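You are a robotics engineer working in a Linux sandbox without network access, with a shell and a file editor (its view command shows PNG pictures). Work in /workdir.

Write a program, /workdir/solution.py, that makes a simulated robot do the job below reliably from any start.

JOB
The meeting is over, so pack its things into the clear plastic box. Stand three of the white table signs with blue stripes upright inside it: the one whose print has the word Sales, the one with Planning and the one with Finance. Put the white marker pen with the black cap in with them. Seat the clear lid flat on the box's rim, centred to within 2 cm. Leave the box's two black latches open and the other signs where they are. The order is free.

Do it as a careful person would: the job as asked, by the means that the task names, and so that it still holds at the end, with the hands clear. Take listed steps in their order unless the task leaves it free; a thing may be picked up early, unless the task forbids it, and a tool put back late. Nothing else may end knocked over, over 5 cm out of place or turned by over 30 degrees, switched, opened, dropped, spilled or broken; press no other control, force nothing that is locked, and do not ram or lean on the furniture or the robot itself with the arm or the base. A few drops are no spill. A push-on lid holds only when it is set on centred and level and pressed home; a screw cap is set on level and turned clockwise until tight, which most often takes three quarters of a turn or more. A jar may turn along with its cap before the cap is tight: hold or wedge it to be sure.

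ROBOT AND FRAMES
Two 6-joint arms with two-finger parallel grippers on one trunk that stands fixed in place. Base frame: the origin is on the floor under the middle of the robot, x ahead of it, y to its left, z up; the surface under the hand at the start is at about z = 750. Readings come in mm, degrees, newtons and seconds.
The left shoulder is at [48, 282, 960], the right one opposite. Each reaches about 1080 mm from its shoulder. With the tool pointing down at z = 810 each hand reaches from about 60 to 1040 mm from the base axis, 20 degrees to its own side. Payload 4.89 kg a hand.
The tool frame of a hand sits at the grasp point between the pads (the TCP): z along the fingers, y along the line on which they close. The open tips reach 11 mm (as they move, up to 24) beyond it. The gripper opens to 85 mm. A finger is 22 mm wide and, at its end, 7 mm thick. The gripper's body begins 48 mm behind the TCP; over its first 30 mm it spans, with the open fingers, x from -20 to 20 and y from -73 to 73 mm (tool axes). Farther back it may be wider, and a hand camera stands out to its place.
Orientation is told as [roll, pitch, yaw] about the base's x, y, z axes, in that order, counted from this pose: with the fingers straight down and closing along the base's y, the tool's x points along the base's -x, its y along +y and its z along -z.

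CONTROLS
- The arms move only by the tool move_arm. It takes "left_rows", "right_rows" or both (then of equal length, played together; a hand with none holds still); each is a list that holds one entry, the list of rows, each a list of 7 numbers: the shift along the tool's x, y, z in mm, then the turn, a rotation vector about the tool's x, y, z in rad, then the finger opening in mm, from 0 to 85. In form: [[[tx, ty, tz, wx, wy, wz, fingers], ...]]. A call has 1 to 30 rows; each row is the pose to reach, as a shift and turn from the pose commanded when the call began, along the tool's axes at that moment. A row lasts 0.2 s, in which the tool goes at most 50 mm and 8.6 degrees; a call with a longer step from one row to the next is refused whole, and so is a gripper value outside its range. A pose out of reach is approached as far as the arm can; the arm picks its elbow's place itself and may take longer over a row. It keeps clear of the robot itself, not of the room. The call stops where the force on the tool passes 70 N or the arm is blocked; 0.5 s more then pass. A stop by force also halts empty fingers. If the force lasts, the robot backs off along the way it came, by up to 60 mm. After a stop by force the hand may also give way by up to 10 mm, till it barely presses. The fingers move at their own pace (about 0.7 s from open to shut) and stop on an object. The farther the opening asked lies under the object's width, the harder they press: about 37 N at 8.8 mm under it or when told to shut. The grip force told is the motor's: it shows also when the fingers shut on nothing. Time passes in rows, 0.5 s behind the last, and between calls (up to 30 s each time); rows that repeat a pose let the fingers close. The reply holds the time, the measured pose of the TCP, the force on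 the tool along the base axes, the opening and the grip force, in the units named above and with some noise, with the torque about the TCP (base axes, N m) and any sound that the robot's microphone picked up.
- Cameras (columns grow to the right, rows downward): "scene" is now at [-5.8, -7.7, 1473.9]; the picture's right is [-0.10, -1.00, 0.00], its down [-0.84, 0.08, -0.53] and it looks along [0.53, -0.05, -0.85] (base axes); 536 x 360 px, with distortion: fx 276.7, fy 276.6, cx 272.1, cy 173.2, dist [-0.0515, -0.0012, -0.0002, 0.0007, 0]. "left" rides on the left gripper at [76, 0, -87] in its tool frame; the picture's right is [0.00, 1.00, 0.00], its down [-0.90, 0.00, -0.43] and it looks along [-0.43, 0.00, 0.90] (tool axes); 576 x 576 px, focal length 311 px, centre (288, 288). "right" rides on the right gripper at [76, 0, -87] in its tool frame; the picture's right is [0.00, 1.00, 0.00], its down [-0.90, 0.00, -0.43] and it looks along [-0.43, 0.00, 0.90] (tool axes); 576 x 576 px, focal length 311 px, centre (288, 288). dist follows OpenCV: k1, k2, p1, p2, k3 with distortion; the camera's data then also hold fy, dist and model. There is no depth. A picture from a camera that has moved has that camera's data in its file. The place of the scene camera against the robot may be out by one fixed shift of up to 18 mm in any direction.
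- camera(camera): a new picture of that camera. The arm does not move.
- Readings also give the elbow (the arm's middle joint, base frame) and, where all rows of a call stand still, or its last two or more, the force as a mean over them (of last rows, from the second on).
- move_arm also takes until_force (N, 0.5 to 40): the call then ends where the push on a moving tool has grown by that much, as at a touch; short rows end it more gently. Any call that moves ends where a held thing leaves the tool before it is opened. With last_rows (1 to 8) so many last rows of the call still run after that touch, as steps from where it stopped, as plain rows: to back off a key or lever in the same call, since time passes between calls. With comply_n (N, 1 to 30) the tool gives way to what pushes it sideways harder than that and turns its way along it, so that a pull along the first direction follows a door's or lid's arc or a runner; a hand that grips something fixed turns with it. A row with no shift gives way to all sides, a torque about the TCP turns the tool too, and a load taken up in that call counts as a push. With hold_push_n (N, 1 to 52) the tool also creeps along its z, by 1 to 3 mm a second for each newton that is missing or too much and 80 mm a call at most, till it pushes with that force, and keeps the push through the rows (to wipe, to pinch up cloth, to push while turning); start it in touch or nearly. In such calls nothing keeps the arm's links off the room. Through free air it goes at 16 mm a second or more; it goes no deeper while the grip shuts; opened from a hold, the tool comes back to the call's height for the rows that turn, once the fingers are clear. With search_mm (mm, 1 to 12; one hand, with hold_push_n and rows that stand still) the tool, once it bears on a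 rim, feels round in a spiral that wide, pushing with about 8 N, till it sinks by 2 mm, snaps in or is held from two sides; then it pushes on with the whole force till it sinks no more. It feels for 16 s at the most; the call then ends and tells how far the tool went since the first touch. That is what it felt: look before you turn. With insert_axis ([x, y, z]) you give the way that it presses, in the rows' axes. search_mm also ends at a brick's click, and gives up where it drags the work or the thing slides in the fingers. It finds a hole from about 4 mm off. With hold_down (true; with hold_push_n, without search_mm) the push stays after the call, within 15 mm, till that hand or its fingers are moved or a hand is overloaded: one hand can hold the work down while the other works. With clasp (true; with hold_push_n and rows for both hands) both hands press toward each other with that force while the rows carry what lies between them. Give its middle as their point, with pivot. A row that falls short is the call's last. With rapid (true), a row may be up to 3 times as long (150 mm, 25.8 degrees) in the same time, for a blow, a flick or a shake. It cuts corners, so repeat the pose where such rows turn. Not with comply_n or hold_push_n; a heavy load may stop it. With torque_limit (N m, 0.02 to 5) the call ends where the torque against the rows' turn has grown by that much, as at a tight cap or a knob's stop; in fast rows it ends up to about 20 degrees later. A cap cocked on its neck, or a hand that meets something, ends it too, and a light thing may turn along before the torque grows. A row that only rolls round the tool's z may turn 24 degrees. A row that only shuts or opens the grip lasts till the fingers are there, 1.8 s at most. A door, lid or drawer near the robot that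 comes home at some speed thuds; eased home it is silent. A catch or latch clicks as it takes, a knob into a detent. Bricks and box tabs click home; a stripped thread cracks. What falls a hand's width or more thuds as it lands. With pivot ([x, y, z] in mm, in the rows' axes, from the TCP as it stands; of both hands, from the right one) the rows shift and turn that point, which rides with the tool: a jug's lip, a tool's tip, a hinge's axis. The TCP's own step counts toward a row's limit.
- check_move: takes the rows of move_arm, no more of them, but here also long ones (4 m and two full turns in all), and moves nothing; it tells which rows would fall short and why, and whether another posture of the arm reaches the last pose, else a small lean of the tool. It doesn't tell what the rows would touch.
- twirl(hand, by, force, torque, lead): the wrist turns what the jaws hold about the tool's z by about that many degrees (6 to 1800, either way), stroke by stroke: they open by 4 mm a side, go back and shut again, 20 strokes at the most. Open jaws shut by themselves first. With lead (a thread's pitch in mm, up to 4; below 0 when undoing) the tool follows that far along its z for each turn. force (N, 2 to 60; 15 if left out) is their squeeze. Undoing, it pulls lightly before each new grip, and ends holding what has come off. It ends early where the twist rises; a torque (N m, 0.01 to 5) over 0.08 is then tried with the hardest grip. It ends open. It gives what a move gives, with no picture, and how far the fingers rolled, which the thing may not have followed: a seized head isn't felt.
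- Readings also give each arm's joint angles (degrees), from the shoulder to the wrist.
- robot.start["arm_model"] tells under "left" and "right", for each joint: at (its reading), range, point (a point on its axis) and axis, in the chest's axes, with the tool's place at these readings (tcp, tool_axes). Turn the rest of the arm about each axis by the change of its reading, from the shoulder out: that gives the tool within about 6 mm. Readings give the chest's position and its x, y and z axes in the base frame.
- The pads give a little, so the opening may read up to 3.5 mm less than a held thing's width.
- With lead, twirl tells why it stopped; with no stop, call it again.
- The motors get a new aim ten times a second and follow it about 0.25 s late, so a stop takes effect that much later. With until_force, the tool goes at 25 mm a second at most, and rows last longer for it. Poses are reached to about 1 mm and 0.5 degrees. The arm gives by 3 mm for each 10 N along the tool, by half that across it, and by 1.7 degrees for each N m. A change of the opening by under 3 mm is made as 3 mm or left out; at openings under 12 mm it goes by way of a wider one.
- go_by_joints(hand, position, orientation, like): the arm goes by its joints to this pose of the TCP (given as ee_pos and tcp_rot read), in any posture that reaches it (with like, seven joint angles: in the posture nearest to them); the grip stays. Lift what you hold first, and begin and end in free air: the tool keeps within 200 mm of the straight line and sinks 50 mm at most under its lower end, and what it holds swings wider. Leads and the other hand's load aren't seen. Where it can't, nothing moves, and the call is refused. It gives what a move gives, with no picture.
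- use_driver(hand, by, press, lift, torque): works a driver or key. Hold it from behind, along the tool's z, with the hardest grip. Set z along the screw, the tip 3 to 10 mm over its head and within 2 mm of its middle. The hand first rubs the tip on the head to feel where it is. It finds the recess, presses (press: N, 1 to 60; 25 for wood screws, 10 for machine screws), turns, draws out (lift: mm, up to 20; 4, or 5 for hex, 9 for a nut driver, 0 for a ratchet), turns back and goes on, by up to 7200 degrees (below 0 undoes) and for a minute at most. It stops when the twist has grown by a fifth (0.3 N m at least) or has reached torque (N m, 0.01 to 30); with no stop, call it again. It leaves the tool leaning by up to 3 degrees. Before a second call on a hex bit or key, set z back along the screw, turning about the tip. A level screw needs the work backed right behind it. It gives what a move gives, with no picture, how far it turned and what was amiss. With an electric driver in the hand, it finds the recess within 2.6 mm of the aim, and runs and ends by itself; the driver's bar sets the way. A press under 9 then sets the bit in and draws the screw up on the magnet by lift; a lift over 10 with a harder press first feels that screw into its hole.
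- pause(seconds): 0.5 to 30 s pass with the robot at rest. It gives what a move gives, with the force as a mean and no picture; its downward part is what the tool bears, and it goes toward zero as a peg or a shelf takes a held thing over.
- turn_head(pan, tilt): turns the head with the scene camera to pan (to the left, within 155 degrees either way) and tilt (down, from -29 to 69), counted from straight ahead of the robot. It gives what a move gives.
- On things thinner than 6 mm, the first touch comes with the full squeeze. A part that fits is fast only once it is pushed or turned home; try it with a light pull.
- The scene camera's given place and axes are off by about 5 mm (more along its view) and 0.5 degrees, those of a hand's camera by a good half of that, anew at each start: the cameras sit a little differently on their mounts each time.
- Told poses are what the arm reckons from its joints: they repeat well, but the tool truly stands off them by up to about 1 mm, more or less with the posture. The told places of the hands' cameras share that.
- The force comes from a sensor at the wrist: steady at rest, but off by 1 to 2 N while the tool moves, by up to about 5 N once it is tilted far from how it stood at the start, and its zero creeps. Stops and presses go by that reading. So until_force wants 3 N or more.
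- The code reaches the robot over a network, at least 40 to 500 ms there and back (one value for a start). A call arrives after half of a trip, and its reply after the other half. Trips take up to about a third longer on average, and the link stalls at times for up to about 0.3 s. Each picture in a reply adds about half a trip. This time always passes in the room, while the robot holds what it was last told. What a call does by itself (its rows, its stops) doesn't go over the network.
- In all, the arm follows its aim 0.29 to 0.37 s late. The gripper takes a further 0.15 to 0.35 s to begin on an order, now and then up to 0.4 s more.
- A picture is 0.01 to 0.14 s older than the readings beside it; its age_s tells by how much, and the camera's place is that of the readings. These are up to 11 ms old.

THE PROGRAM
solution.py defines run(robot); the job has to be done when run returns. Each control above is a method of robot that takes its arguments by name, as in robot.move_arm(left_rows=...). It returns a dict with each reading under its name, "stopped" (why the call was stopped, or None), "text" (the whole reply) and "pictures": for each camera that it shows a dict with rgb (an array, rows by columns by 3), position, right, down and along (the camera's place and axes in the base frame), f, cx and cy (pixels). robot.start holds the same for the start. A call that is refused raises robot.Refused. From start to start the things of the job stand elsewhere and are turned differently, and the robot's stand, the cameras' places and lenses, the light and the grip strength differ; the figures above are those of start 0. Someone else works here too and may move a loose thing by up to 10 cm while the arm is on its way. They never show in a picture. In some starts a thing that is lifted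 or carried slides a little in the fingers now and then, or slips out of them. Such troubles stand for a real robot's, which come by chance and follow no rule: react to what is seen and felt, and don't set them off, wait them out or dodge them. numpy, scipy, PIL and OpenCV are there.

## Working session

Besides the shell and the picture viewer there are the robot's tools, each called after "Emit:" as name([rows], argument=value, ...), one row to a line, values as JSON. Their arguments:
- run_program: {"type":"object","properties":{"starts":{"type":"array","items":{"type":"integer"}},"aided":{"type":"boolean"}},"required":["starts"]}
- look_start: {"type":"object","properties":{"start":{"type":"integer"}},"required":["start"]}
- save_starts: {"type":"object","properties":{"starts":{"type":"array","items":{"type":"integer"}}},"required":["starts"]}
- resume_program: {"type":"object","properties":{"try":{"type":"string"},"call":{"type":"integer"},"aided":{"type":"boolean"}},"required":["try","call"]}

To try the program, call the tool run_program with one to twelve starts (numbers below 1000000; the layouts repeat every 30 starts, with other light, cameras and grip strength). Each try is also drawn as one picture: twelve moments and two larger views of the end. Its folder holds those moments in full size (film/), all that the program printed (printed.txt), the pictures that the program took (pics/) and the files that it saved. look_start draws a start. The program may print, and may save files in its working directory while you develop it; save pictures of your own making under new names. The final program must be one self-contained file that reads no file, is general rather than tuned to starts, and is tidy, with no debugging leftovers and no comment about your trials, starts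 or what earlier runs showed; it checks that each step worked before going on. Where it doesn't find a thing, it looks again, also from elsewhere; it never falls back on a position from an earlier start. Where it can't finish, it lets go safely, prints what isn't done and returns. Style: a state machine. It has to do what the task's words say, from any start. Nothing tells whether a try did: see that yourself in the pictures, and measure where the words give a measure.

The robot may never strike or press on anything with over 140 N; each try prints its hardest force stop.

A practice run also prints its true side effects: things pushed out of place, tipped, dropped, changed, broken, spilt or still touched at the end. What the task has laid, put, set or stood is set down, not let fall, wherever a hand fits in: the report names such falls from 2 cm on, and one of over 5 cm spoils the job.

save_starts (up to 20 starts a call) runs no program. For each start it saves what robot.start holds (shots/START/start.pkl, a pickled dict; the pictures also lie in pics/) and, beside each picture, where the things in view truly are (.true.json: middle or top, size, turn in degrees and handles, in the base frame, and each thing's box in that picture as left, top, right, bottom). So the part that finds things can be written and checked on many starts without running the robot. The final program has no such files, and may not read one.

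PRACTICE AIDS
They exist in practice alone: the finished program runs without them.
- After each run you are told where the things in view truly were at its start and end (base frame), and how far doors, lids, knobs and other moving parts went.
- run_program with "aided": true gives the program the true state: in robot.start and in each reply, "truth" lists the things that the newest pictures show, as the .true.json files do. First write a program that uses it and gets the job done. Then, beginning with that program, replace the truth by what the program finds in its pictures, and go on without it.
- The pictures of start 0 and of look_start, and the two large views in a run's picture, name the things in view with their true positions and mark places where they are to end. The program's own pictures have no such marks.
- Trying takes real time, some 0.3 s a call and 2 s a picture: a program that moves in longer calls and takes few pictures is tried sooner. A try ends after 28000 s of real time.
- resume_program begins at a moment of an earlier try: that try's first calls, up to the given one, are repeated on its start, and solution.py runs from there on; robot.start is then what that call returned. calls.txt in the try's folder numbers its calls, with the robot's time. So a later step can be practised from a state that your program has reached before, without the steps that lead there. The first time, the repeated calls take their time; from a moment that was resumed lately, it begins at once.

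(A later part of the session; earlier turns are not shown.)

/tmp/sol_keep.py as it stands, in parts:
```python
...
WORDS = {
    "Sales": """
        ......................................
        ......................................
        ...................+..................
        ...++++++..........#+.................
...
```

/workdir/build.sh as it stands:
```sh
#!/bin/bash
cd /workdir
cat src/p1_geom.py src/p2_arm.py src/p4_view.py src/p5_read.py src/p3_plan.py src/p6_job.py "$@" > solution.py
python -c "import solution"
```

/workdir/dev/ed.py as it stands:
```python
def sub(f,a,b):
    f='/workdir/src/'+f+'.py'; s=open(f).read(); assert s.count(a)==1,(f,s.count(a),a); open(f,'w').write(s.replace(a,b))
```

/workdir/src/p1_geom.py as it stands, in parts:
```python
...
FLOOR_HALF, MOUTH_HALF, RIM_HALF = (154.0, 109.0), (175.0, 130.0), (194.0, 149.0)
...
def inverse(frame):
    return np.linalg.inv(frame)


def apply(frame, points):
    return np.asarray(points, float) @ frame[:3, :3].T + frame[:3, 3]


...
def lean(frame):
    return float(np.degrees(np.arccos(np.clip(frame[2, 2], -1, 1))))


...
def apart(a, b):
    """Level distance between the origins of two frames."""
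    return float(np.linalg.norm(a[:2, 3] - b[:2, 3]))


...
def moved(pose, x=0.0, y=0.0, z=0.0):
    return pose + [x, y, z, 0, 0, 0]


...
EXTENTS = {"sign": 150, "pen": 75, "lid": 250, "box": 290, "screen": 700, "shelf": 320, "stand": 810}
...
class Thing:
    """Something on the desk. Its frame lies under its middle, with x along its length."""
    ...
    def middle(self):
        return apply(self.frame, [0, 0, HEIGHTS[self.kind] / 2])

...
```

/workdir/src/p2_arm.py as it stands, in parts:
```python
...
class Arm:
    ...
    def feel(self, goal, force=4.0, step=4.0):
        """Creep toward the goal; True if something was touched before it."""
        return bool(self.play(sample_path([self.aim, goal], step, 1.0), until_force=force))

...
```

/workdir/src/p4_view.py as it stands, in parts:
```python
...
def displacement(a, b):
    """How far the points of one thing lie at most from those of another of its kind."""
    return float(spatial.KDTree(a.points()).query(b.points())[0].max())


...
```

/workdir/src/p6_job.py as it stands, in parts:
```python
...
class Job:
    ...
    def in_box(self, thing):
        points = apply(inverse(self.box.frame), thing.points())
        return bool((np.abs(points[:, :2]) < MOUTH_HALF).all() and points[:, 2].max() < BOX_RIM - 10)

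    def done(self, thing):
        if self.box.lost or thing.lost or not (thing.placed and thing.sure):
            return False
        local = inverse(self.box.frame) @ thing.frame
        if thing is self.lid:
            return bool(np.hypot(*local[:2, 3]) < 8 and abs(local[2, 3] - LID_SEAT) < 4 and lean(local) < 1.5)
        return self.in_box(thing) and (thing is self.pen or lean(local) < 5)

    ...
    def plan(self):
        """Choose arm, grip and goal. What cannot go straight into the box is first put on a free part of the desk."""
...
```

```bash
cd /workdir && grep -n "\.sure\|guessed" src/*.py dev/trace.py && cat > /tmp/e1.py <<'EOF'
from ed import sub
sub('p1_geom','''    sure: bool = False       # a close look has confirmed the frame
    lost: bool = False       # it has to be searched for
    placed: bool = False     # it was set down by a hand, not dropped
    guessed: bool = False    # its frame comes from a search and needs a close look at once
''','''    lost: bool = False       # it has to be searched for
    doubted: bool = False    # a close look has to confirm its frame before anything else is done
    placed: bool = False     # it was set down by a hand, not dropped
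''')
J='p6_job'
sub(J,'''        if self.box.lost or thing.lost or not (thing.placed and thing.sure):
''','''        if self.box.lost or thing.lost or thing.doubted or not thing.placed:
''')
sub(J,'''            far = displacement(thing, Thing("box", frame)) > 8
''','''            travel = displacement(thing, Thing("box", frame))
''')
sub(J,'''                if far and other.placed and apart(other.frame, thing.frame) < RIM_HALF[0]:
                    other.frame, other.sure = frame @ inverse(thing.frame) @ other.frame, False
''','''                if travel > 8 and other.placed and apart(other.frame, thing.frame) < RIM_HALF[0]:
                    other.frame = frame @ inverse(thing.frame) @ other.frame
                    other.doubted |= travel > 30
''')
sub(J,'''            thing.sure = False

    def choose''','''            thing.doubted = thing is self.box or thing.tries > 0

    def choose''')
sub(J,'''            if not self.subject.sure and (self.subject is self.box or self.subject.placed or self.subject.guessed):
''','''            if self.subject.doubted:
''')
sub(J,'''        self.subject = min(todo, key=lambda thing: (thing is not self.pen, not self.in_box(thing), thing.tries))
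''','''        self.subject = min(todo, key=self.rank)
''')
sub(J,'''    def goals(self, thing):
''','''    def rank(self, thing):
        """First what has fallen over or onto the box, from the top down, then the pen; last what keeps failing."""
        points = apply(inverse(self.box.frame), thing.points())
        astray = lean(thing.frame) > 5 or (np.abs(points[:, :2]) < RIM_HALF).all(1).any()
        return thing.tries // 5, -thing.middle[2] * astray, thing is not self.pen, thing.tries

    def goals(self, thing):
''')
sub(J,'''            thing.sure, thing.guessed, thing.eyes, thing.views, self.just_seen = True, False, [], [], thing
''','''            thing.doubted, thing.eyes, thing.views, self.just_seen = False, [], [], thing
''')
sub(J,'''            thing.guessed, thing.eyes = True, thing.eyes if thing.lost else []
''','''            thing.doubted, thing.eyes = True, thing.eyes if thing.lost else []
''')
sub(J,'''        thing.sure = thing.placed = thing.rechecked = False
''','''        thing.placed = thing.rechecked = False
''')
sub(J,'''        thing.frame, thing.placed, thing.guessed = plan.goal, True, False
        if self.into_box:
            last = thing is not self.lid and all(other.placed for other in self.contents)
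            for other in [self.box] + self.contents * last:
                other.sure = False
''','''        thing.frame, thing.placed, thing.doubted = plan.goal, True, True
        if self.into_box:
            last = thing is not self.lid and all(other.placed for other in self.contents)
            for other in [self.box] + self.wanted_signs * last:
                other.doubted = True
''')
sub(J,'''    @property
    def contents(self):
        """What has to go into the box, as far as it has been found."""
        return [self.pen] + [sign for sign in self.signs if sign.name in WORDS]
''','''    @property
    def wanted_signs(self):
        return [sign for sign in self.signs if sign.name in WORDS]

    @property
    def contents(self):
        """What has to go into the box, as far as it has been found."""
        return [self.pen] + self.wanted_signs
''')
sub(J,'''        """Get clear after a setback, and doubt all that lies near the hand."""
''','''        """Get clear after a setback, and doubt all near the hand that may have been disturbed."""
''')
sub(J,'''            if apart(thing.frame, arm.frame) < 200 + EXTENTS[thing.kind]:
                thing.sure = False
''','''            sheltered = thing is not self.lid and self.done(thing) and (thing is self.pen or self.subject is self.lid)
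            if apart(thing.frame, arm.frame) < 200 + EXTENTS[thing.kind] and not sheltered:
                thing.doubted = True
''')
sub(J,'''        if len(self.contents) <= len(WORDS):
            known''','''        if len(self.wanted_signs) < len(WORDS):
            known''')
sub(J,'''        if can_survey and (missing or len(self.contents) <= len(WORDS)):''','''        if can_survey and (missing or len(self.wanted_signs) < len(WORDS)):''')
EOF
./py /tmp/e1.py && sed -i 's/sure=%d lost=%d done=%d %s.%(th.name,fr(th.frame),th.sure,/doubt=%d lost=%d done=%d %s'"'"'%(th.name,fr(th.frame),th.doubted,/' dev/trace.py && grep -n "doubt=" dev/trace.py | cut -c1-200; grep -n "\.sure\|guessed\|sure=" src/*.py dev/*.py | cut -c1-160; ./build.sh dev/trace.py; grep -n "344\|#34[0-9]\|#33[0-9]" runs/034_start1/log.txt | cut -c1-260
```

```text
src/p1_geom.py:251:    guessed: bool = False    # its frame comes from a search and needs a close look at once
src/p6_job.py:83:        if self.box.lost or thing.lost or not (thing.placed and thing.sure):
src/p6_job.py:119:                    other.frame, other.sure = frame @ inverse(thing.frame) @ other.frame, False
src/p6_job.py:253:            thing.sure = False
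src/p6_job.py:274:            if not self.subject.sure and (self.subject is self.box or self.subject.placed or self.subject.guessed):
src/p6_job.py:304:            thing.sure, thing.guessed, thing.eyes, thing.views, self.just_seen = True, False, [], [], thing
src/p6_job.py:327:            thing.guessed, thing.eyes = True, thing.eyes if thing.lost else []
src/p6_job.py:382:        thing.sure = thing.placed = thing.rechecked = False
src/p6_job.py:418:        thing.frame, thing.placed, thing.guessed = plan.goal, True, False
src/p6_job.py:422:                other.sure = False
src/p6_job.py:458:                thing.sure = False
dev/trace.py:40:        elif name in('inspect','search'): more='%s %s sure=%d lost=%d done=%d %s'%(th.name,fr(th.frame),th.sure,th.lost,self.done(th),versus(self,th))
40:        elif name in('inspect','search'): more='%s %s doubt=%d lost=%d done=%d %s'%(th.name,fr(th.frame),th.doubted,th.lost,self.done(th),versus(self,th))
dev/lidcollect.py:8:        if th: self.update(thing,th.frame); thing.sure=False
dev/odd.py:12:            show='sure=0' in l or (m and max(abs(float(x)) for x in m.groups())>3.5 and 'other' not in l) or re.search(r' l[1-9]',l) or (re.search
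144:    sight #330 Planning ok str 0.58 share 1.00 moved 1.1 leg 0.59 [0.74 0.92 0.68] 
146:    sight #333 Finance ok str 0.62 share 1.00 moved 1.0 leg 0.76 [0.7  0.64 0.93] 
147:#330-333 t702 cpu1.2 INSPECT Finance (453 476 774 h33 l103.0) sure=1 lost=0 done=0 err [-0.0, 0.0, -1.7] yaw+0.6 truetilt 103 
148:#333-333 t702 cpu2.3 PLAN Finance ('left', [429.0, 448.0, 811.0, 13.0, -15.0, 29.0], 'foot', 'DESK', '(438 502 750 h-150 l0.0)', 4) ->APPROACH
149:    sight #336 Finance ok str 0.59 share 0.96 moved 2.2 leg 0.89 [0.69 0.63 0.63] 
150:#333-338 t717 cpu0.5 APPROACH  ->TAKE
151:#338-340 t723 cpu0.0 TAKE  ->CARRY
152:#340-342 t728 cpu0.2 CARRY  ->SET_DOWN
153:      #344 move_arm [391.9, 512.1, 781.2] w 4.4 F [-0.4, 0.5, -1.8] stopped in row 19 (left hand): the force on the tool passed its limit  {'stops so far': '1, the hardest at 70 N'}
154:      #345 move_arm [391.6, 513.0, 781.3] w 12.0 F [-1.0, 0.8, -1.6]  {'stops so far': '1, the hardest at 70 N'}
155:      #346 move_arm [375.7, 528.4, 791.9] w 12.0 F [-0.7, 0.4, -1.2]  {'stops so far': '1, the hardest at 70 N'}
156:      #347 move_arm [358.6, 543.1, 802.2] w 12.0 F [-0.3, 0.8, -1.0]  {'stops so far': '1, the hardest at 70 N'}
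157:      #348 move_arm [359.1, 544.0, 972.0] w 12.0 F [-0.7, 0.8, -1.4]  {'stops so far': '1, the hardest at 70 N'}
158:#342-348 t748 cpu0.0 SET_DOWN  
161:#348-351 t752 cpu1.1 INSPECT Finance (494 534 750 h25 l0.0) sure=1 lost=0 done=0 err [-0.3, 0.7, -0.5] yaw-0.3 truetilt 0 
```

```bash
cd /workdir && cat > /tmp/e2.py <<'EOF'
from ed import sub
J='p6_job'
sub(J,'''        else:
            arm.feel(moved(plan.setting, z=-12))
''','''        elif not arm.feel(moved(plan.setting, z=9)):
            arm.feel(moved(plan.setting, z=-12), step=1.5)
''')
EOF
./py /tmp/e2.py && sed -i "s/'sure=0' in l/'doubt=1' in l/" dev/odd.py && ./build.sh dev/trace.py && cat dev/odd.py
```

```text
"""print the unusual lines of a log"""
import sys,glob,re
for pat in sys.argv[1:]:
  for d in sorted(glob.glob('/workdir/runs/%s'%pat),key=lambda d:int(d.split('start')[1])):
    print('==',d.split('/')[-1])
    for l in open(d+'/log.txt').read().splitlines():
        show=False
        if 'sight' in l:
            m=re.search(r'str (\S+) share (\S+) moved (\S+)',l); show=' NO ' in l or float(m[3])>7
        elif 'INSPECT' in l:
            m=re.search(r'err \[(\S+), (\S+), (\S+)\]',l)
            show='doubt=1' in l or (m and max(abs(float(x)) for x in m.groups())>3.5 and 'other' not in l) or re.search(r' l[1-9]',l) or (re.search(r' (75[3-9]|88\d) h',l) and 'done=0' in l)
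        elif 'PLAN' in l: show='DESK' in l or 'None' in l
        elif 'START' in l: show=False
        elif 'SURVEY' in l: show=not l.startswith('#2-') or 'pen(' not in l or 'lid(' not in l or 'box(' not in l or l.count('?(')!=4; l=re.sub(r' 750 h| l0.0| lens.*',' ',l)
        elif 'move_arm' in l: show='changed by' not in l or 'heard' in l
        elif 'hooked' in l: v=eval(l.split('at')[1]); show=v[2]>8
        else: show=any(w in l for w in('PRINT','SEARCH','CHECK','Trace','Error','File','DROP','SHORT')) and 'All is' not in l
        if show: print(re.sub(r' cpu\S+','',l.strip())[:190])
```

Emit:
run_program(starts=[29,30,31,32,33,34,35,36,37,38,39,40], aided=true)

```text
start 29: the program ran to its end; ended at 485 s after 239 calls; force stops 0; side effects: none; picture: runs/035_start29/film.png
truly, at the start (base frame, mm): table sign middle [811.0, -280.0, 804.0], turned -67.0 degrees; storage box top [619.0, 171.0, 754.0], turned -89.0 degrees; table sign middle [507.0, -608.0, 804.0], turned -54.0 degrees; table sign middle [359.0, 183.0, 804.0], turned 60.0 degrees; marker pen middle [558.0, 480.0, 759.0], turned -90.0 degrees; clear box lid middle [498.0, -316.0, 758.0], turned 8.0 degrees; rim of the clear storage box top [619.0, 171.0, 881.0], turned -89.0 degrees; left latch of the clear box middle [617.0, 379.0, 860.0], turned to 158.0 degrees (shut 0.0, open 158.0); clear storage box middle [619.0, 171.0, 822.0], turned -89.0 degrees; right latch of the clear box middle [621.0, -37.0, 860.0], turned to 158.0 degrees (shut 0.0, open 158.0)
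truly, at the end (base frame, mm): table sign middle [677.0, 205.0, 808.0], turned -90.0 degrees; storage box top [613.0, 171.0, 754.0], turned -90.0 degrees; table sign middle [546.0, 207.0, 808.0], turned -89.0 degrees; table sign middle [613.0, 206.0, 808.0], turned 90.0 degrees; marker pen middle [604.0, 60.0, 764.0], turned -90.0 degrees; clear box lid middle [614.0, 170.0, 889.0], turned 90.0 degrees; rim of the clear storage box top [613.0, 171.0, 881.0], turned -90.0 degrees; left latch of the clear box middle [612.0, 379.0, 860.0], turned to 158.0 degrees (shut 0.0, open 158.0)
truly, parts that move: left latch of the clear box turns from 0 (shut) to 158 (open) degrees: 158 at the start, 158 to 158 on the way, 158 at the end; right latch of the clear box turns from 0 (shut) to 158 (open) degrees: 158 at the start, 158 to 158 on the way, 158 at the end; earbud case lid turns from 0 (shut) to 100 (open) degrees: -0 at the start, -0 to -0 on the way, -0 at the end; canister flap turns from 0 (shut) to 130 (open) degrees: -0 at the start, -0 to -0 on the way, -0 at the end; right cable flap turns from 0 (shut) to 100 (open) degrees: -0 at the start, -0 to -0 on the way, -0 at the end; drawer key turns from 0 (shut) to 90 (open) degrees: 90 at the start, 90 to 90 on the way, 90 at the end; right pedestal top drawer slides from 0 (shut) to 360 (open) mm: 0 at the start, 0 to 0 on the way, 0 at the end
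Setback: the Sales slipped out of the fingers
All is packed and the lid is seated.

start 30: the program ran to its end; ended at 474 s after 206 calls; force stops 0; side effects: none; picture: runs/035_start30/film.png
truly, at the start (base frame, mm): table sign middle [823.0, -175.0, 804.0], turned 85.0 degrees; storage box top [665.0, 264.0, 754.0], turned -93.0 degrees; table sign middle [562.0, -517.0, 804.0], turned 40.0 degrees; table sign middle [386.0, 32.0, 804.0], turned 167.0 degrees; marker pen middle [558.0, 530.0, 759.0], turned -90.0 degrees; clear box lid middle [530.0, -210.0, 758.0], turned 8.0 degrees; rim of the clear storage box top [665.0, 264.0, 881.0], turned -93.0 degrees; clear storage box middle [665.0, 264.0, 822.0], turned -93.0 degrees; right latch of the clear box middle [653.0, 56.0, 860.0], turned to 158.0 degrees (shut 0.0, open 158.0); left latch of the clear box middle [677.0, 472.0, 860.0], turned to 158.0 degrees (shut 0.0, open 158.0)
truly, at the end (base frame, mm): table sign middle [597.0, 304.0, 808.0], turned 87.0 degrees; table sign middle [724.0, 296.0, 808.0], turned 86.0 degrees; table sign middle [660.0, 300.0, 808.0], turned -93.0 degrees; marker pen middle [642.0, 160.0, 764.0], turned -93.0 degrees; clear box lid middle [659.0, 265.0, 889.0], turned 87.0 degrees; rim of the clear storage box top [658.0, 265.0, 881.0], turned -93.0 degrees; left latch of the clear box middle [670.0, 472.0, 860.0], turned to 158.0 degrees (shut 0.0, open 158.0)
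truly, parts that move: right latch of the clear box turns from 0 (shut) to 158 (open) degrees: 158 at the start, 158 to 158 on the way, 158 at the end; left latch of the clear box turns from 0 (shut) to 158 (open) degrees: 158 at the start, 158 to 158 on the way, 158 at the end; earbud case lid turns from 0 (shut) to 100 (open) degrees: -0 at the start, -0 to -0 on the way, -0 at the end; canister flap turns from 0 (shut) to 130 (open) degrees: -0 at the start, -0 to -0 on the way, -0 at the end; right cable flap turns from 0 (shut) to 100 (open) degrees: -0 at the start, -0 to -0 on the way, -0 at the end; drawer key turns from 0 (shut) to 90 (open) degrees: 90 at the start, 90 to 90 on the way, 90 at the end; right pedestal top drawer slides from 0 (shut) to 360 (open) mm: 0 at the start, 0 to 0 on the way, 0 at the end
All is packed and the lid is seated.

start 31: the program did not end by itself; ended at 56 s after 34 calls; force stops 0; side effects: none; picture: runs/035_start31/film.png
truly, at the start (base frame, mm): table sign middle [799.0, -302.0, 804.0], turned -78.0 degrees; storage box top [607.0, 217.0, 754.0], turned 78.0 degrees; table sign middle [446.0, -672.0, 804.0], turned 142.0 degrees; table sign middle [303.0, 143.0, 804.0], turned 118.0 degrees; marker pen middle [508.0, 480.0, 759.0], turned -90.0 degrees; clear box lid middle [522.0, -382.0, 758.0], turned 8.0 degrees; rim of the clear storage box top [607.0, 217.0, 881.0], turned 78.0 degrees; clear storage box middle [607.0, 217.0, 822.0], turned 78.0 degrees; left latch of the clear box middle [565.0, 13.0, 860.0], turned to 158.0 degrees (shut 0.0, open 158.0); right latch of the clear box middle [649.0, 421.0, 860.0], turned to 158.0 degrees (shut 0.0, open 158.0); power bank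 middle [846.0, -441.0, 917.0], turned -133.0 degrees; earbud case lid middle [795.0, -512.0, 937.0], turned to -0.0 degrees (shut 0.0, open 100.0); earbud case middle [795.0, -512.0, 916.0], turned -70.0 degrees; canister flap middle [906.0, -491.0, 1032.0], turned to -0.0 degrees (shut 0.0, open 130.0)
truly, at the end (base frame, mm): table sign middle [799.0, -302.0, 804.0], turned -78.0 degrees; storage box top [607.0, 217.0, 754.0], turned 78.0 degrees; table sign middle [446.0, -672.0, 804.0], turned 142.0 degrees; table sign middle [303.0, 143.0, 804.0], turned 118.0 degrees; marker pen middle [508.0, 480.0, 759.0], turned -90.0 degrees; clear box lid middle [522.0, -382.0, 758.0], turned 8.0 degrees; rim of the clear storage box top [607.0, 217.0, 881.0], turned 78.0 degrees; left latch of the clear box middle [565.0, 13.0, 860.0], turned to 158.0 degrees (shut 0.0, open 158.0); right latch of the clear box middle [649.0, 421.0, 860.0], turned to 158.0 degrees (shut 0.0, open 158.0); black marker pen cap middle [561.0, 480.0, 760.0], turned -90.0 degrees; table sign middle [650.0, 650.0, 804.0], turned -76.0 degrees
truly, parts that move: left latch of the clear box turns from 0 (shut) to 158 (open) degrees: 158 at the start, 158 to 158 on the way, 158 at the end; right latch of the clear box turns from 0 (shut) to 158 (open) degrees: 158 at the start, 158 to 158 on the way, 158 at the end; earbud case lid turns from 0 (shut) to 100 (open) degrees: -0 at the start, -0 to -0 on the way, -0 at the end; canister flap turns from 0 (shut) to 130 (open) degrees: -0 at the start, -0 to -0 on the way, -0 at the end

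start 32: the program ran to its end; ended at 505 s after 207 calls; force stops 0; side effects: none; picture: runs/035_start32/film.png
truly, at the start (base frame, mm): table sign middle [793.0, -499.0, 804.0], turned -102.0 degrees; storage box top [609.0, 238.0, 754.0], turned -89.0 degrees; table sign middle [537.0, -593.0, 804.0], turned 141.0 degrees; table sign middle [356.0, 124.0, 804.0], turned -98.0 degrees; marker pen middle [558.0, 480.0, 759.0], turned -90.0 degrees; clear box lid middle [514.0, -241.0, 758.0], turned 8.0 degrees; rim of the clear storage box top [609.0, 238.0, 881.0], turned -89.0 degrees; clear storage box middle [609.0, 238.0, 822.0], turned -89.0 degrees; right latch of the clear box middle [614.0, 30.0, 860.0], turned to 158.0 degrees (shut 0.0, open 158.0); left latch of the clear box middle [604.0, 446.0, 860.0], turned to 158.0 degrees (shut 0.0, open 158.0)
truly, at the end (base frame, mm): table sign middle [601.0, 273.0, 808.0], turned -89.0 degrees; storage box top [601.0, 237.0, 754.0], turned -89.0 degrees; table sign middle [534.0, 275.0, 808.0], turned 92.0 degrees; table sign middle [665.0, 273.0, 808.0], turned -89.0 degrees; marker pen middle [595.0, 128.0, 764.0], turned -88.0 degrees; clear box lid middle [602.0, 237.0, 889.0], turned 91.0 degrees; rim of the clear storage box top [601.0, 237.0, 881.0], turned -89.0 degrees; left latch of the clear box middle [596.0, 445.0, 860.0], turned to 158.0 degrees (shut 0.0, open 158.0)
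truly, parts that move: right latch of the clear box turns from 0 (shut) to 158 (open) degrees: 158 at the start, 158 to 158 on the way, 158 at the end; left latch of the clear box turns from 0 (shut) to 158 (open) degrees: 158 at the start, 158 to 158 on the way, 158 at the end; earbud case lid turns from 0 (shut) to 100 (open) degrees: -0 at the start, -0 to -0 on the way, -0 at the end; canister flap turns from 0 (shut) to 130 (open) degrees: -0 at the start, -0 to -0 on the way, -0 at the end; drawer key turns from 0 (shut) to 90 (open) degrees: 90 at the start, 90 to 90 on the way, 90 at the end; right cable flap turns from 0 (shut) to 100 (open) degrees: -0 at the start, -0 to -0 on the way, -0 at the end; power bank button slides from 0 (shut) to 1 (open) mm: -0 at the start, -0 to -0 on the way, -0 at the end; right pedestal top drawer slides from 0 (shut) to 360 (open) mm: 0 at the start, 0 to 0 on the way, 0 at the end
All is packed and the lid is seated.

start 33: the program ran to its end; ended at 448 s after 207 calls; force stops 0; side effects: none; picture: runs/035_start33/film.png
truly, at the start (base frame, mm): table sign middle [734.0, -251.0, 804.0], turned -78.0 degrees; storage box top [594.0, 249.0, 754.0], turned -87.0 degrees; table sign middle [441.0, -571.0, 804.0], turned -26.0 degrees; table sign middle [307.0, 420.0, 804.0], turned -94.0 degrees; marker pen middle [458.0, 530.0, 759.0], turned -90.0 degrees; clear box lid middle [413.0, -182.0, 758.0], turned 8.0 degrees; rim of the clear storage box top [594.0, 249.0, 881.0], turned -87.0 degrees; left latch of the clear box middle [583.0, 457.0, 860.0], turned to 158.0 degrees (shut 0.0, open 158.0); clear storage box middle [594.0, 249.0, 822.0], turned -87.0 degrees; right latch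 of the clear box middle [605.0, 41.0, 860.0], turned to 158.0 degrees (shut 0.0, open 158.0); black marker pen cap middle [511.0, 530.0, 760.0], turned -90.0 degrees
truly, at the end (base frame, mm): table sign middle [581.0, 284.0, 808.0], turned 93.0 degrees; table sign middle [648.0, 286.0, 808.0], turned -88.0 degrees; table sign middle [520.0, 280.0, 808.0], turned -87.0 degrees; marker pen middle [582.0, 139.0, 764.0], turned -87.0 degrees; clear box lid middle [588.0, 249.0, 889.0], turned 93.0 degrees; rim of the clear storage box top [586.0, 249.0, 881.0], turned -87.0 degrees; left latch of the clear box middle [576.0, 457.0, 860.0], turned to 158.0 degrees (shut 0.0, open 158.0); earbud case lid middle [745.0, -462.0, 937.0], turned to -0.0 degrees (shut 0.0, open 100.0); earbud case middle [745.0, -462.0, 916.0], turned -70.0 degrees; table sign middle [600.0, 700.0, 804.0], turned -76.0 degrees
truly, parts that move: left latch of the clear box turns from 0 (shut) to 158 (open) degrees: 158 at the start, 158 to 158 on the way, 158 at the end; right latch of the clear box turns from 0 (shut) to 158 (open) degrees: 158 at the start, 158 to 158 on the way, 158 at the end; earbud case lid turns from 0 (shut) to 100 (open) degrees: -0 at the start, -0 to -0 on the way, -0 at the end; canister flap turns from 0 (shut) to 130 (open) degrees: -0 at the start, -0 to -0 on the way, -0 at the end; right cable flap turns from 0 (shut) to 100 (open) degrees: -0 at the start, -0 to -0 on the way, -0 at the end; right pedestal top drawer slides from 0 (shut) to 360 (open) mm: 0 at the start, 0 to 0 on the way, 0 at the end
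All is packed and the lid is seated.

start 34: the program ran to its end; ended at 612 s after 285 calls; force stops 0; side effects: none; picture: runs/035_start34/film.png
truly, at the start (base frame, mm): table sign middle [689.0, -299.0, 804.0], turned -97.0 degrees; storage box top [537.0, 161.0, 754.0], turned 109.0 degrees; table sign middle [482.0, -612.0, 804.0], turned -136.0 degrees; table sign middle [261.0, 202.0, 804.0], turned 77.0 degrees; marker pen middle [458.0, 430.0, 759.0], turned -90.0 degrees; clear box lid middle [402.0, -275.0, 758.0], turned 8.0 degrees; rim of the clear storage box top [537.0, 161.0, 881.0], turned 109.0 degrees; clear storage box middle [537.0, 161.0, 822.0], turned 109.0 degrees; right latch of the clear box middle [470.0, 358.0, 860.0], turned to 158.0 degrees (shut 0.0, open 158.0); left latch of the clear box middle [604.0, -36.0, 860.0], turned to 158.0 degrees (shut 0.0, open 158.0); power bank middle [796.0, -491.0, 917.0], turned -133.0 degrees; earbud case lid middle [745.0, -562.0, 937.0], turned to -0.0 degrees (shut 0.0, open 100.0); earbud case middle [745.0, -562.0, 916.0], turned -70.0 degrees; canister flap middle [856.0, -541.0, 1032.0], turned to -0.0 degrees (shut 0.0, open 130.0); yellow canister lid middle [855.0, -542.0, 1020.0], turned -123.0 degrees
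truly, at the end (base frame, mm): table sign middle [541.0, 129.0, 808.0], turned -72.0 degrees; storage box top [528.0, 160.0, 754.0], turned 108.0 degrees; table sign middle [599.0, 146.0, 808.0], turned -72.0 degrees; table sign middle [478.0, 108.0, 808.0], turned 109.0 degrees; marker pen middle [481.0, 262.0, 764.0], turned -72.0 degrees; clear box lid middle [530.0, 161.0, 889.0], turned 108.0 degrees; rim of the clear storage box top [528.0, 160.0, 881.0], turned 108.0 degrees; right latch of the clear box middle [463.0, 358.0, 860.0], turned to 158.0 degrees (shut 0.0, open 158.0); earbud case lid middle [745.0, -562.0, 937.0], turned to -0.0 degrees (shut 0.0, open 100.0); table sign middle [600.0, 600.0, 804.0], turned -76.0 degrees; earbud case middle [745.0, -562.0, 916.0], turned -70.0 degrees
truly, parts that move: right latch of the clear box turns from 0 (shut) to 158 (open) degrees: 158 at the start, 158 to 158 on the way, 158 at the end; left latch of the clear box turns from 0 (shut) to 158 (open) degrees: 158 at the start, 158 to 158 on the way, 158 at the end; earbud case lid turns from 0 (shut) to 100 (open) degrees: -0 at the start, -0 to -0 on the way, -0 at the end; canister flap turns from 0 (shut) to 130 (open) degrees: -0 at the start, -0 to -0 on the way, -0 at the end; right cable flap turns from 0 (shut) to 100 (open) degrees: -0 at the start, -0 to -0 on the way, -0 at the end; right pedestal top drawer slides from 0 (shut) to 360 (open) mm: 0 at the start, 0 to 0 on the way, 0 at the end
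Setback: the pen slipped out of the fingers
Setback: the Finance slipped out of the fingers
All is packed and the lid is seated.

start 35: the program ran to its end; ended at 724 s after 302 calls; force stops 0; side effects: none; picture: runs/035_start35/film.png
truly, at the start (base frame, mm): table sign middle [689.0, -400.0, 804.0], turned -88.0 degrees; storage box top [519.0, 171.0, 754.0], turned -89.0 degrees; table sign middle [522.0, -560.0, 804.0], turned 161.0 degrees; table sign middle [260.0, 169.0, 804.0], turned -71.0 degrees; marker pen middle [458.0, 480.0, 759.0], turned -90.0 degrees; clear box lid middle [415.0, -245.0, 758.0], turned 8.0 degrees; rim of the clear storage box top [519.0, 171.0, 881.0], turned -89.0 degrees; right latch of the clear box middle [521.0, -37.0, 860.0], turned to 158.0 degrees (shut 0.0, open 158.0); left latch of the clear box middle [517.0, 379.0, 860.0], turned to 158.0 degrees (shut 0.0, open 158.0); clear storage box middle [519.0, 171.0, 822.0], turned -89.0 degrees; earbud case lid middle [745.0, -512.0, 937.0], turned to -0.0 degrees (shut 0.0, open 100.0); power bank middle [796.0, -441.0, 917.0], turned -133.0 degrees; earbud case middle [745.0, -512.0, 916.0], turned -70.0 degrees; canister flap middle [856.0, -491.0, 1032.0], turned to -0.0 degrees (shut 0.0, open 130.0); yellow canister lid middle [855.0, -492.0, 1020.0], turned -123.0 degrees
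truly, at the end (base frame, mm): table sign middle [514.0, 137.0, 808.0], turned -89.0 degrees; storage box top [514.0, 172.0, 754.0], turned -90.0 degrees; table sign middle [576.0, 138.0, 808.0], turned 90.0 degrees; table sign middle [449.0, 137.0, 808.0], turned -90.0 degrees; marker pen middle [505.0, 289.0, 764.0], turned -90.0 degrees; clear box lid middle [515.0, 172.0, 889.0], turned -90.0 degrees; rim of the clear storage box top [514.0, 172.0, 881.0], turned -90.0 degrees; left latch of the clear box middle [513.0, 380.0, 860.0], turned to 158.0 degrees (shut 0.0, open 158.0); earbud case lid middle [745.0, -512.0, 937.0], turned to -0.0 degrees (shut 0.0, open 100.0); earbud case middle [745.0, -512.0, 916.0], turned -70.0 degrees; table sign middle [600.0, 650.0, 804.0], turned -76.0 degrees
truly, parts that move: right latch of the clear box turns from 0 (shut) to 158 (open) degrees: 158 at the start, 158 to 158 on the way, 158 at the end; left latch of the clear box turns from 0 (shut) to 158 (open) degrees: 158 at the start, 158 to 158 on the way, 158 at the end; earbud case lid turns from 0 (shut) to 100 (open) degrees: -0 at the start, -0 to -0 on the way, -0 at the end; canister flap turns from 0 (shut) to 130 (open) degrees: -0 at the start, -0 to -0 on the way, -0 at the end; right cable flap turns from 0 (shut) to 100 (open) degrees: -0 at the start, -0 to -0 on the way, -0 at the end; right pedestal top drawer slides from 0 (shut) to 360 (open) mm: 0 at the start, 0 to 0 on the way, 0 at the end
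Setback: the Planning slipped out of the fingers
Setback: the Finance slipped out of the fingers
All is packed and the lid is seated.

start 36: the program ran to its end; ended at 482 s after 229 calls; force stops 0; side effects: none; picture: runs/035_start36/film.png
truly, at the start (base frame, mm): table sign middle [776.0, -338.0, 804.0], turned -108.0 degrees; storage box top [628.0, 130.0, 754.0], turned -96.0 degrees; table sign middle [330.0, -632.0, 804.0], turned 142.0 degrees; table sign middle [335.0, 204.0, 804.0], turned 170.0 degrees; marker pen middle [508.0, 430.0, 759.0], turned -90.0 degrees; clear box lid middle [480.0, -310.0, 758.0], turned 8.0 degrees; rim of the clear storage box top [628.0, 130.0, 881.0], turned -96.0 degrees; right latch of the clear box middle [606.0, -77.0, 860.0], turned to 158.0 degrees (shut 0.0, open 158.0); left latch of the clear box middle [651.0, 337.0, 860.0], turned to 158.0 degrees (shut 0.0, open 158.0); clear storage box middle [628.0, 130.0, 822.0], turned -96.0 degrees
truly, at the end (base frame, mm): table sign middle [685.0, 145.0, 808.0], turned -96.0 degrees; table sign middle [558.0, 172.0, 808.0], turned -97.0 degrees; table sign middle [621.0, 164.0, 808.0], turned 83.0 degrees; marker pen middle [597.0, 22.0, 764.0], turned -96.0 degrees; clear box lid middle [621.0, 133.0, 889.0], turned 84.0 degrees; rim of the clear storage box top [619.0, 132.0, 881.0], turned -96.0 degrees; left latch of the clear box middle [643.0, 339.0, 860.0], turned to 158.0 degrees (shut 0.0, open 158.0); table sign middle [650.0, 600.0, 804.0], turned -76.0 degrees; earbud case lid middle [795.0, -562.0, 937.0], turned to -0.0 degrees (shut 0.0, open 100.0)
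truly, parts that move: right latch of the clear box turns from 0 (shut) to 158 (open) degrees: 158 at the start, 158 to 158 on the way, 158 at the end; left latch of the clear box turns from 0 (shut) to 158 (open) degrees: 158 at the start, 158 to 158 on the way, 158 at the end; earbud case lid turns from 0 (shut) to 100 (open) degrees: -0 at the start, -0 to -0 on the way, -0 at the end; canister flap turns from 0 (shut) to 130 (open) degrees: -0 at the start, -0 to -0 on the way, -0 at the end; right cable flap turns from 0 (shut) to 100 (open) degrees: -0 at the start, -0 to -0 on the way, -0 at the end; right pedestal top drawer slides from 0 (shut) to 360 (open) mm: 0 at the start, 0 to 0 on the way, 0 at the end; drawer key turns from 0 (shut) to 90 (open) degrees: 90 at the start, 90 to 90 on the way, 90 at the end
Setback: the Sales slipped out of the fingers
All is packed and the lid is seated.

start 37: the program ran to its end; ended at 650 s after 264 calls; force stops 0; side effects: none; picture: runs/035_start37/film.png
truly, at the start (base frame, mm): table sign middle [818.0, -140.0, 804.0], turned 96.0 degrees; storage box top [619.0, 121.0, 754.0], turned -89.0 degrees; table sign middle [605.0, -711.0, 804.0], turned 67.0 degrees; table sign middle [401.0, 1.0, 804.0], turned -107.0 degrees; marker pen middle [558.0, 430.0, 759.0], turned -90.0 degrees; clear box lid middle [480.0, -295.0, 758.0], turned 8.0 degrees; rim of the clear storage box top [619.0, 121.0, 881.0], turned -89.0 degrees; clear storage box middle [619.0, 121.0, 822.0], turned -89.0 degrees; right latch of the clear box middle [621.0, -87.0, 860.0], turned to 158.0 degrees (shut 0.0, open 158.0); left latch of the clear box middle [617.0, 329.0, 860.0], turned to 158.0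 degrees (shut 0.0, open 158.0); power bank middle [896.0, -491.0, 917.0], turned -133.0 degrees; earbud case lid middle [845.0, -562.0, 937.0], turned to -0.0 degrees (shut 0.0, open 100.0); earbud case middle [845.0, -562.0, 916.0], turned -70.0 degrees
truly, at the end (base frame, mm): table sign middle [546.0, 157.0, 808.0], turned 90.0 degrees; storage box top [610.0, 122.0, 754.0], turned -90.0 degrees; table sign middle [609.0, 157.0, 808.0], turned 90.0 degrees; table sign middle [674.0, 157.0, 808.0], turned -90.0 degrees; marker pen middle [600.0, 13.0, 764.0], turned -89.0 degrees; clear box lid middle [612.0, 123.0, 889.0], turned 90.0 degrees; rim of the clear storage box top [610.0, 122.0, 881.0], turned -90.0 degrees; left latch of the clear box middle [609.0, 330.0, 860.0], turned to 158.0 degrees (shut 0.0, open 158.0)
truly, parts that move: right latch of the clear box turns from 0 (shut) to 158 (open) degrees: 158 at the start, 158 to 158 on the way, 158 at the end; left latch of the clear box turns from 0 (shut) to 158 (open) degrees: 158 at the start, 158 to 158 on the way, 158 at the end; earbud case lid turns from 0 (shut) to 100 (open) degrees: -0 at the start, -0 to -0 on the way, -0 at the end; canister flap turns from 0 (shut) to 130 (open) degrees: -0 at the start, -0 to -0 on the way, -0 at the end; right cable flap turns from 0 (shut) to 100 (open) degrees: -0 at the start, -0 to -0 on the way, -0 at the end; right pedestal top drawer slides from 0 (shut) to 360 (open) mm: 0 at the start, 0 to 0 on the way, 0 at the end
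Setback: the Sales slipped out of the fingers
Setback: the lid slipped out of the fingers
All is packed and the lid is seated.

start 38: the program ran to its end; ended at 529 s after 205 calls; force stops 0; side effects: none; picture: runs/035_start38/film.png
truly, at the start (base frame, mm): table sign middle [834.0, -198.0, 804.0], turned 102.0 degrees; storage box top [647.0, 196.0, 754.0], turned 113.0 degrees; table sign middle [559.0, -557.0, 804.0], turned 153.0 degrees; table sign middle [361.0, 42.0, 804.0], turned -102.0 degrees; marker pen middle [558.0, 480.0, 759.0], turned -90.0 degrees; clear box lid middle [530.0, -260.0, 758.0], turned 8.0 degrees; rim of the clear storage box top [647.0, 196.0, 881.0], turned 113.0 degrees; clear storage box middle [647.0, 196.0, 822.0], turned 113.0 degrees; right latch of the clear box middle [565.0, 387.0, 860.0], turned to 158.0 degrees (shut 0.0, open 158.0); left latch of the clear box middle [729.0, 4.0, 860.0], turned to 158.0 degrees (shut 0.0, open 158.0)
truly, at the end (base frame, mm): table sign middle [569.0, 202.0, 808.0], turned 113.0 degrees; storage box top [640.0, 193.0, 754.0], turned 113.0 degrees; table sign middle [627.0, 225.0, 808.0], turned 113.0 degrees; table sign middle [685.0, 249.0, 808.0], turned -68.0 degrees; marker pen middle [672.0, 91.0, 764.0], turned -67.0 degrees; clear box lid middle [642.0, 195.0, 889.0], turned 113.0 degrees; rim of the clear storage box top [640.0, 193.0, 881.0], turned 113.0 degrees; right latch of the clear box middle [559.0, 385.0, 860.0], turned to 158.0 degrees (shut 0.0, open 158.0)
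truly, parts that move: right latch of the clear box turns from 0 (shut) to 158 (open) degrees: 158 at the start, 158 to 158 on the way, 158 at the end; left latch of the clear box turns from 0 (shut) to 158 (open) degrees: 158 at the start, 158 to 158 on the way, 158 at the end; earbud case lid turns from 0 (shut) to 100 (open) degrees: -0 at the start, -0 to -0 on the way, -0 at the end; canister flap turns from 0 (shut) to 130 (open) degrees: -0 at the start, -0 to -0 on the way, -0 at the end; right cable flap turns from 0 (shut) to 100 (open) degrees: -0 at the start, -0 to -0 on the way, -0 at the end; right pedestal top drawer slides from 0 (shut) to 360 (open) mm: 0 at the start, 0 to 0 on the way, 0 at the end; drawer key turns from 0 (shut) to 90 (open) degrees: 90 at the start, 90 to 90 on the way, 90 at the end
All is packed and the lid is seated.

start 39: the program did not end by itself; ended at 57 s after 34 calls; force stops 0; side effects: none; picture: runs/035_start39/film.png
truly, at the start (base frame, mm): table sign middle [761.0, -330.0, 804.0], turned -67.0 degrees; storage box top [608.0, 160.0, 754.0], turned 107.0 degrees; table sign middle [497.0, -627.0, 804.0], turned 130.0 degrees; table sign middle [279.0, -11.0, 804.0], turned -99.0 degrees; marker pen middle [508.0, 430.0, 759.0], turned -90.0 degrees; clear box lid middle [418.0, -314.0, 758.0], turned 8.0 degrees; rim of the clear storage box top [608.0, 160.0, 881.0], turned 107.0 degrees; left latch of the clear box middle [670.0, -39.0, 860.0], turned to 158.0 degrees (shut 0.0, open 158.0); right latch of the clear box middle [546.0, 358.0, 860.0], turned to 158.0 degrees (shut 0.0, open 158.0); clear storage box middle [608.0, 160.0, 822.0], turned 107.0 degrees
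truly, at the end (base frame, mm): table sign middle [761.0, -330.0, 804.0], turned -67.0 degrees; storage box top [608.0, 160.0, 754.0], turned 107.0 degrees; table sign middle [497.0, -627.0, 804.0], turned 130.0 degrees; table sign middle [279.0, -11.0, 804.0], turned -99.0 degrees; marker pen middle [508.0, 430.0, 759.0], turned -90.0 degrees; clear box lid middle [418.0, -314.0, 758.0], turned 8.0 degrees; rim of the clear storage box top [608.0, 160.0, 881.0], turned 107.0 degrees; right latch of the clear box middle [546.0, 358.0, 860.0], turned to 158.0 degrees (shut 0.0, open 158.0); left latch of the clear box middle [670.0, -39.0, 860.0], turned to 158.0 degrees (shut 0.0, open 158.0); table sign middle [650.0, 600.0, 804.0], turned -76.0 degrees; black marker pen cap middle [561.0, 430.0, 760.0], turned -90.0 degrees
truly, parts that move: left latch of the clear box turns from 0 (shut) to 158 (open) degrees: 158 at the start, 158 to 158 on the way, 158 at the end; right latch of the clear box turns from 0 (shut) to 158 (open) degrees: 158 at the start, 158 to 158 on the way, 158 at the end; earbud case lid turns from 0 (shut) to 100 (open) degrees: -0 at the start, -0 to -0 on the way, -0 at the end; canister flap turns from 0 (shut) to 130 (open) degrees: -0 at the start, -0 to -0 on the way, -0 at the end

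start 40: the program did not end by itself; ended at 50 s after 34 calls; force stops 0; side effects: none; picture: runs/035_start40/film.png
truly, at the start (base frame, mm): table sign middle [784.0, 6.0, 804.0], turned 99.0 degrees; storage box top [569.0, 221.0, 754.0], turned -89.0 degrees; table sign middle [519.0, -482.0, 804.0], turned 66.0 degrees; table sign middle [289.0, 141.0, 804.0], turned -87.0 degrees; marker pen middle [508.0, 530.0, 759.0], turned -90.0 degrees; clear box lid middle [429.0, -179.0, 758.0], turned 8.0 degrees; rim of the clear storage box top [569.0, 221.0, 881.0], turned -89.0 degrees; right latch of the clear box middle [571.0, 13.0, 860.0], turned to 158.0 degrees (shut 0.0, open 158.0); left latch of the clear box middle [567.0, 429.0, 860.0], turned to 158.0 degrees (shut 0.0, open 158.0); clear storage box middle [569.0, 221.0, 822.0], turned -89.0 degrees; black marker pen cap middle [561.0, 530.0, 760.0], turned -90.0 degrees; power bank middle [846.0, -391.0, 917.0], turned -133.0 degrees
truly, at the end (base frame, mm): table sign middle [784.0, 6.0, 804.0], turned 99.0 degrees; storage box top [569.0, 221.0, 754.0], turned -89.0 degrees; table sign middle [519.0, -482.0, 804.0], turned 66.0 degrees; table sign middle [289.0, 141.0, 804.0], turned -87.0 degrees; marker pen middle [508.0, 530.0, 759.0], turned -90.0 degrees; clear box lid middle [429.0, -179.0, 758.0], turned 8.0 degrees; rim of the clear storage box top [569.0, 221.0, 881.0], turned -89.0 degrees; left latch of the clear box middle [567.0, 429.0, 860.0], turned to 158.0 degrees (shut 0.0, open 158.0); right latch of the clear box middle [571.0, 13.0, 860.0], turned to 158.0 degrees (shut 0.0, open 158.0); black marker pen cap middle [561.0, 530.0, 760.0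], turned -90.0 degrees
truly, parts that move: right latch of the clear box turns from 0 (shut) to 158 (open) degrees: 158 at the start, 158 to 158 on the way, 158 at the end; left latch of the clear box turns from 0 (shut) to 158 (open) degrees: 158 at the start, 158 to 158 on the way, 158 at the end; earbud case lid turns from 0 (shut) to 100 (open) degrees: -0 at the start, -0 to -0 on the way, -0 at the end; canister flap turns from 0 (shut) to 130 (open) degrees: -0 at the start, -0 to -0 on the way, -0 at the end
```

```bash
cd /workdir; for s in 31 39 40; do echo == $s; ls -la runs/035_start$s | head -20; cat runs/035_start$s/printed.txt | tail; cat runs/035_start$s/log.txt | cut -c1-200 | tail -5; tail -3 runs/035_start$s/calls.txt | cut -c1-200; done; free -m; cat /sys/fs/cgroup/memory.max /sys/fs/cgroup/memory.events /sys/fs/cgroup/memory.peak 2>/dev/null; df -h /workdir /tmp
```

```text
== 31
total 1240
drwxr-xr-x   4 agent agent    4096 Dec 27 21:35 .
drwxr-xr-x 125 agent agent    4096 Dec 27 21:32 ..
-rw-r--r--   1 agent agent     636 Jan  1  1970 calls.txt
drwxr-xr-x   2 agent agent    4096 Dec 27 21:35 film
-rw-r--r--   1 agent agent 1149890 Jan  1  1970 film.png
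-rw-r--r--   1 agent agent      31 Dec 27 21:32 log.txt
drwxr-xr-x   2 agent agent    4096 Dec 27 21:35 pics
-rw-r--r--   1 agent agent       0 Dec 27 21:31 printed.txt
-rw-r--r--   1 agent agent   90279 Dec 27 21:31 solution.py
#0-2 t7 cpu0.0 START  ->SURVEY
32 51.4 s check_move
33 55.6 s move_arm
34 55.9 s camera
== 39
total 1296
drwxr-xr-x   4 agent agent    4096 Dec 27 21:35 .
drwxr-xr-x 125 agent agent    4096 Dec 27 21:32 ..
-rw-r--r--   1 agent agent     636 Jan  1  1970 calls.txt
drwxr-xr-x   2 agent agent    4096 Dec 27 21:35 film
-rw-r--r--   1 agent agent 1208219 Jan  1  1970 film.png
-rw-r--r--   1 agent agent      31 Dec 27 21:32 log.txt
drwxr-xr-x   2 agent agent    4096 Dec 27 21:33 pics
-rw-r--r--   1 agent agent       0 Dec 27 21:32 printed.txt
-rw-r--r--   1 agent agent   90279 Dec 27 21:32 solution.py
#0-2 t7 cpu0.0 START  ->SURVEY
32 52.0 s check_move
33 56.4 s move_arm
34 56.6 s camera
== 40
total 1252
drwxr-xr-x   4 agent agent    4096 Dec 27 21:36 .
drwxr-xr-x 125 agent agent    4096 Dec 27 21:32 ..
-rw-r--r--   1 agent agent     633 Jan  1  1970 calls.txt
drwxr-xr-x   2 agent agent    4096 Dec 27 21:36 film
-rw-r--r--   1 agent agent 1162710 Jan  1  1970 film.png
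-rw-r--r--   1 agent agent      31 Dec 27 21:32 log.txt
drwxr-xr-x   2 agent agent    4096 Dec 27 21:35 pics
-rw-r--r--   1 agent agent       0 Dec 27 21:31 printed.txt
-rw-r--r--   1 agent agent   90279 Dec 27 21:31 solution.py
#0-2 t6 cpu0.0 START  ->SURVEY
32 45.6 s check_move
33 49.8 s move_arm
34 49.9 s camera
               total        used        free      shared  buff/cache   available
Mem:            3984         346        3568          13         292        3637
Swap:              0           0           0
Filesystem      Size  Used Avail Use% Mounted on
/dev/vda        252G  4.4G   77G   6% /
/dev/vda        252G  4.4G   77G   6% /
```

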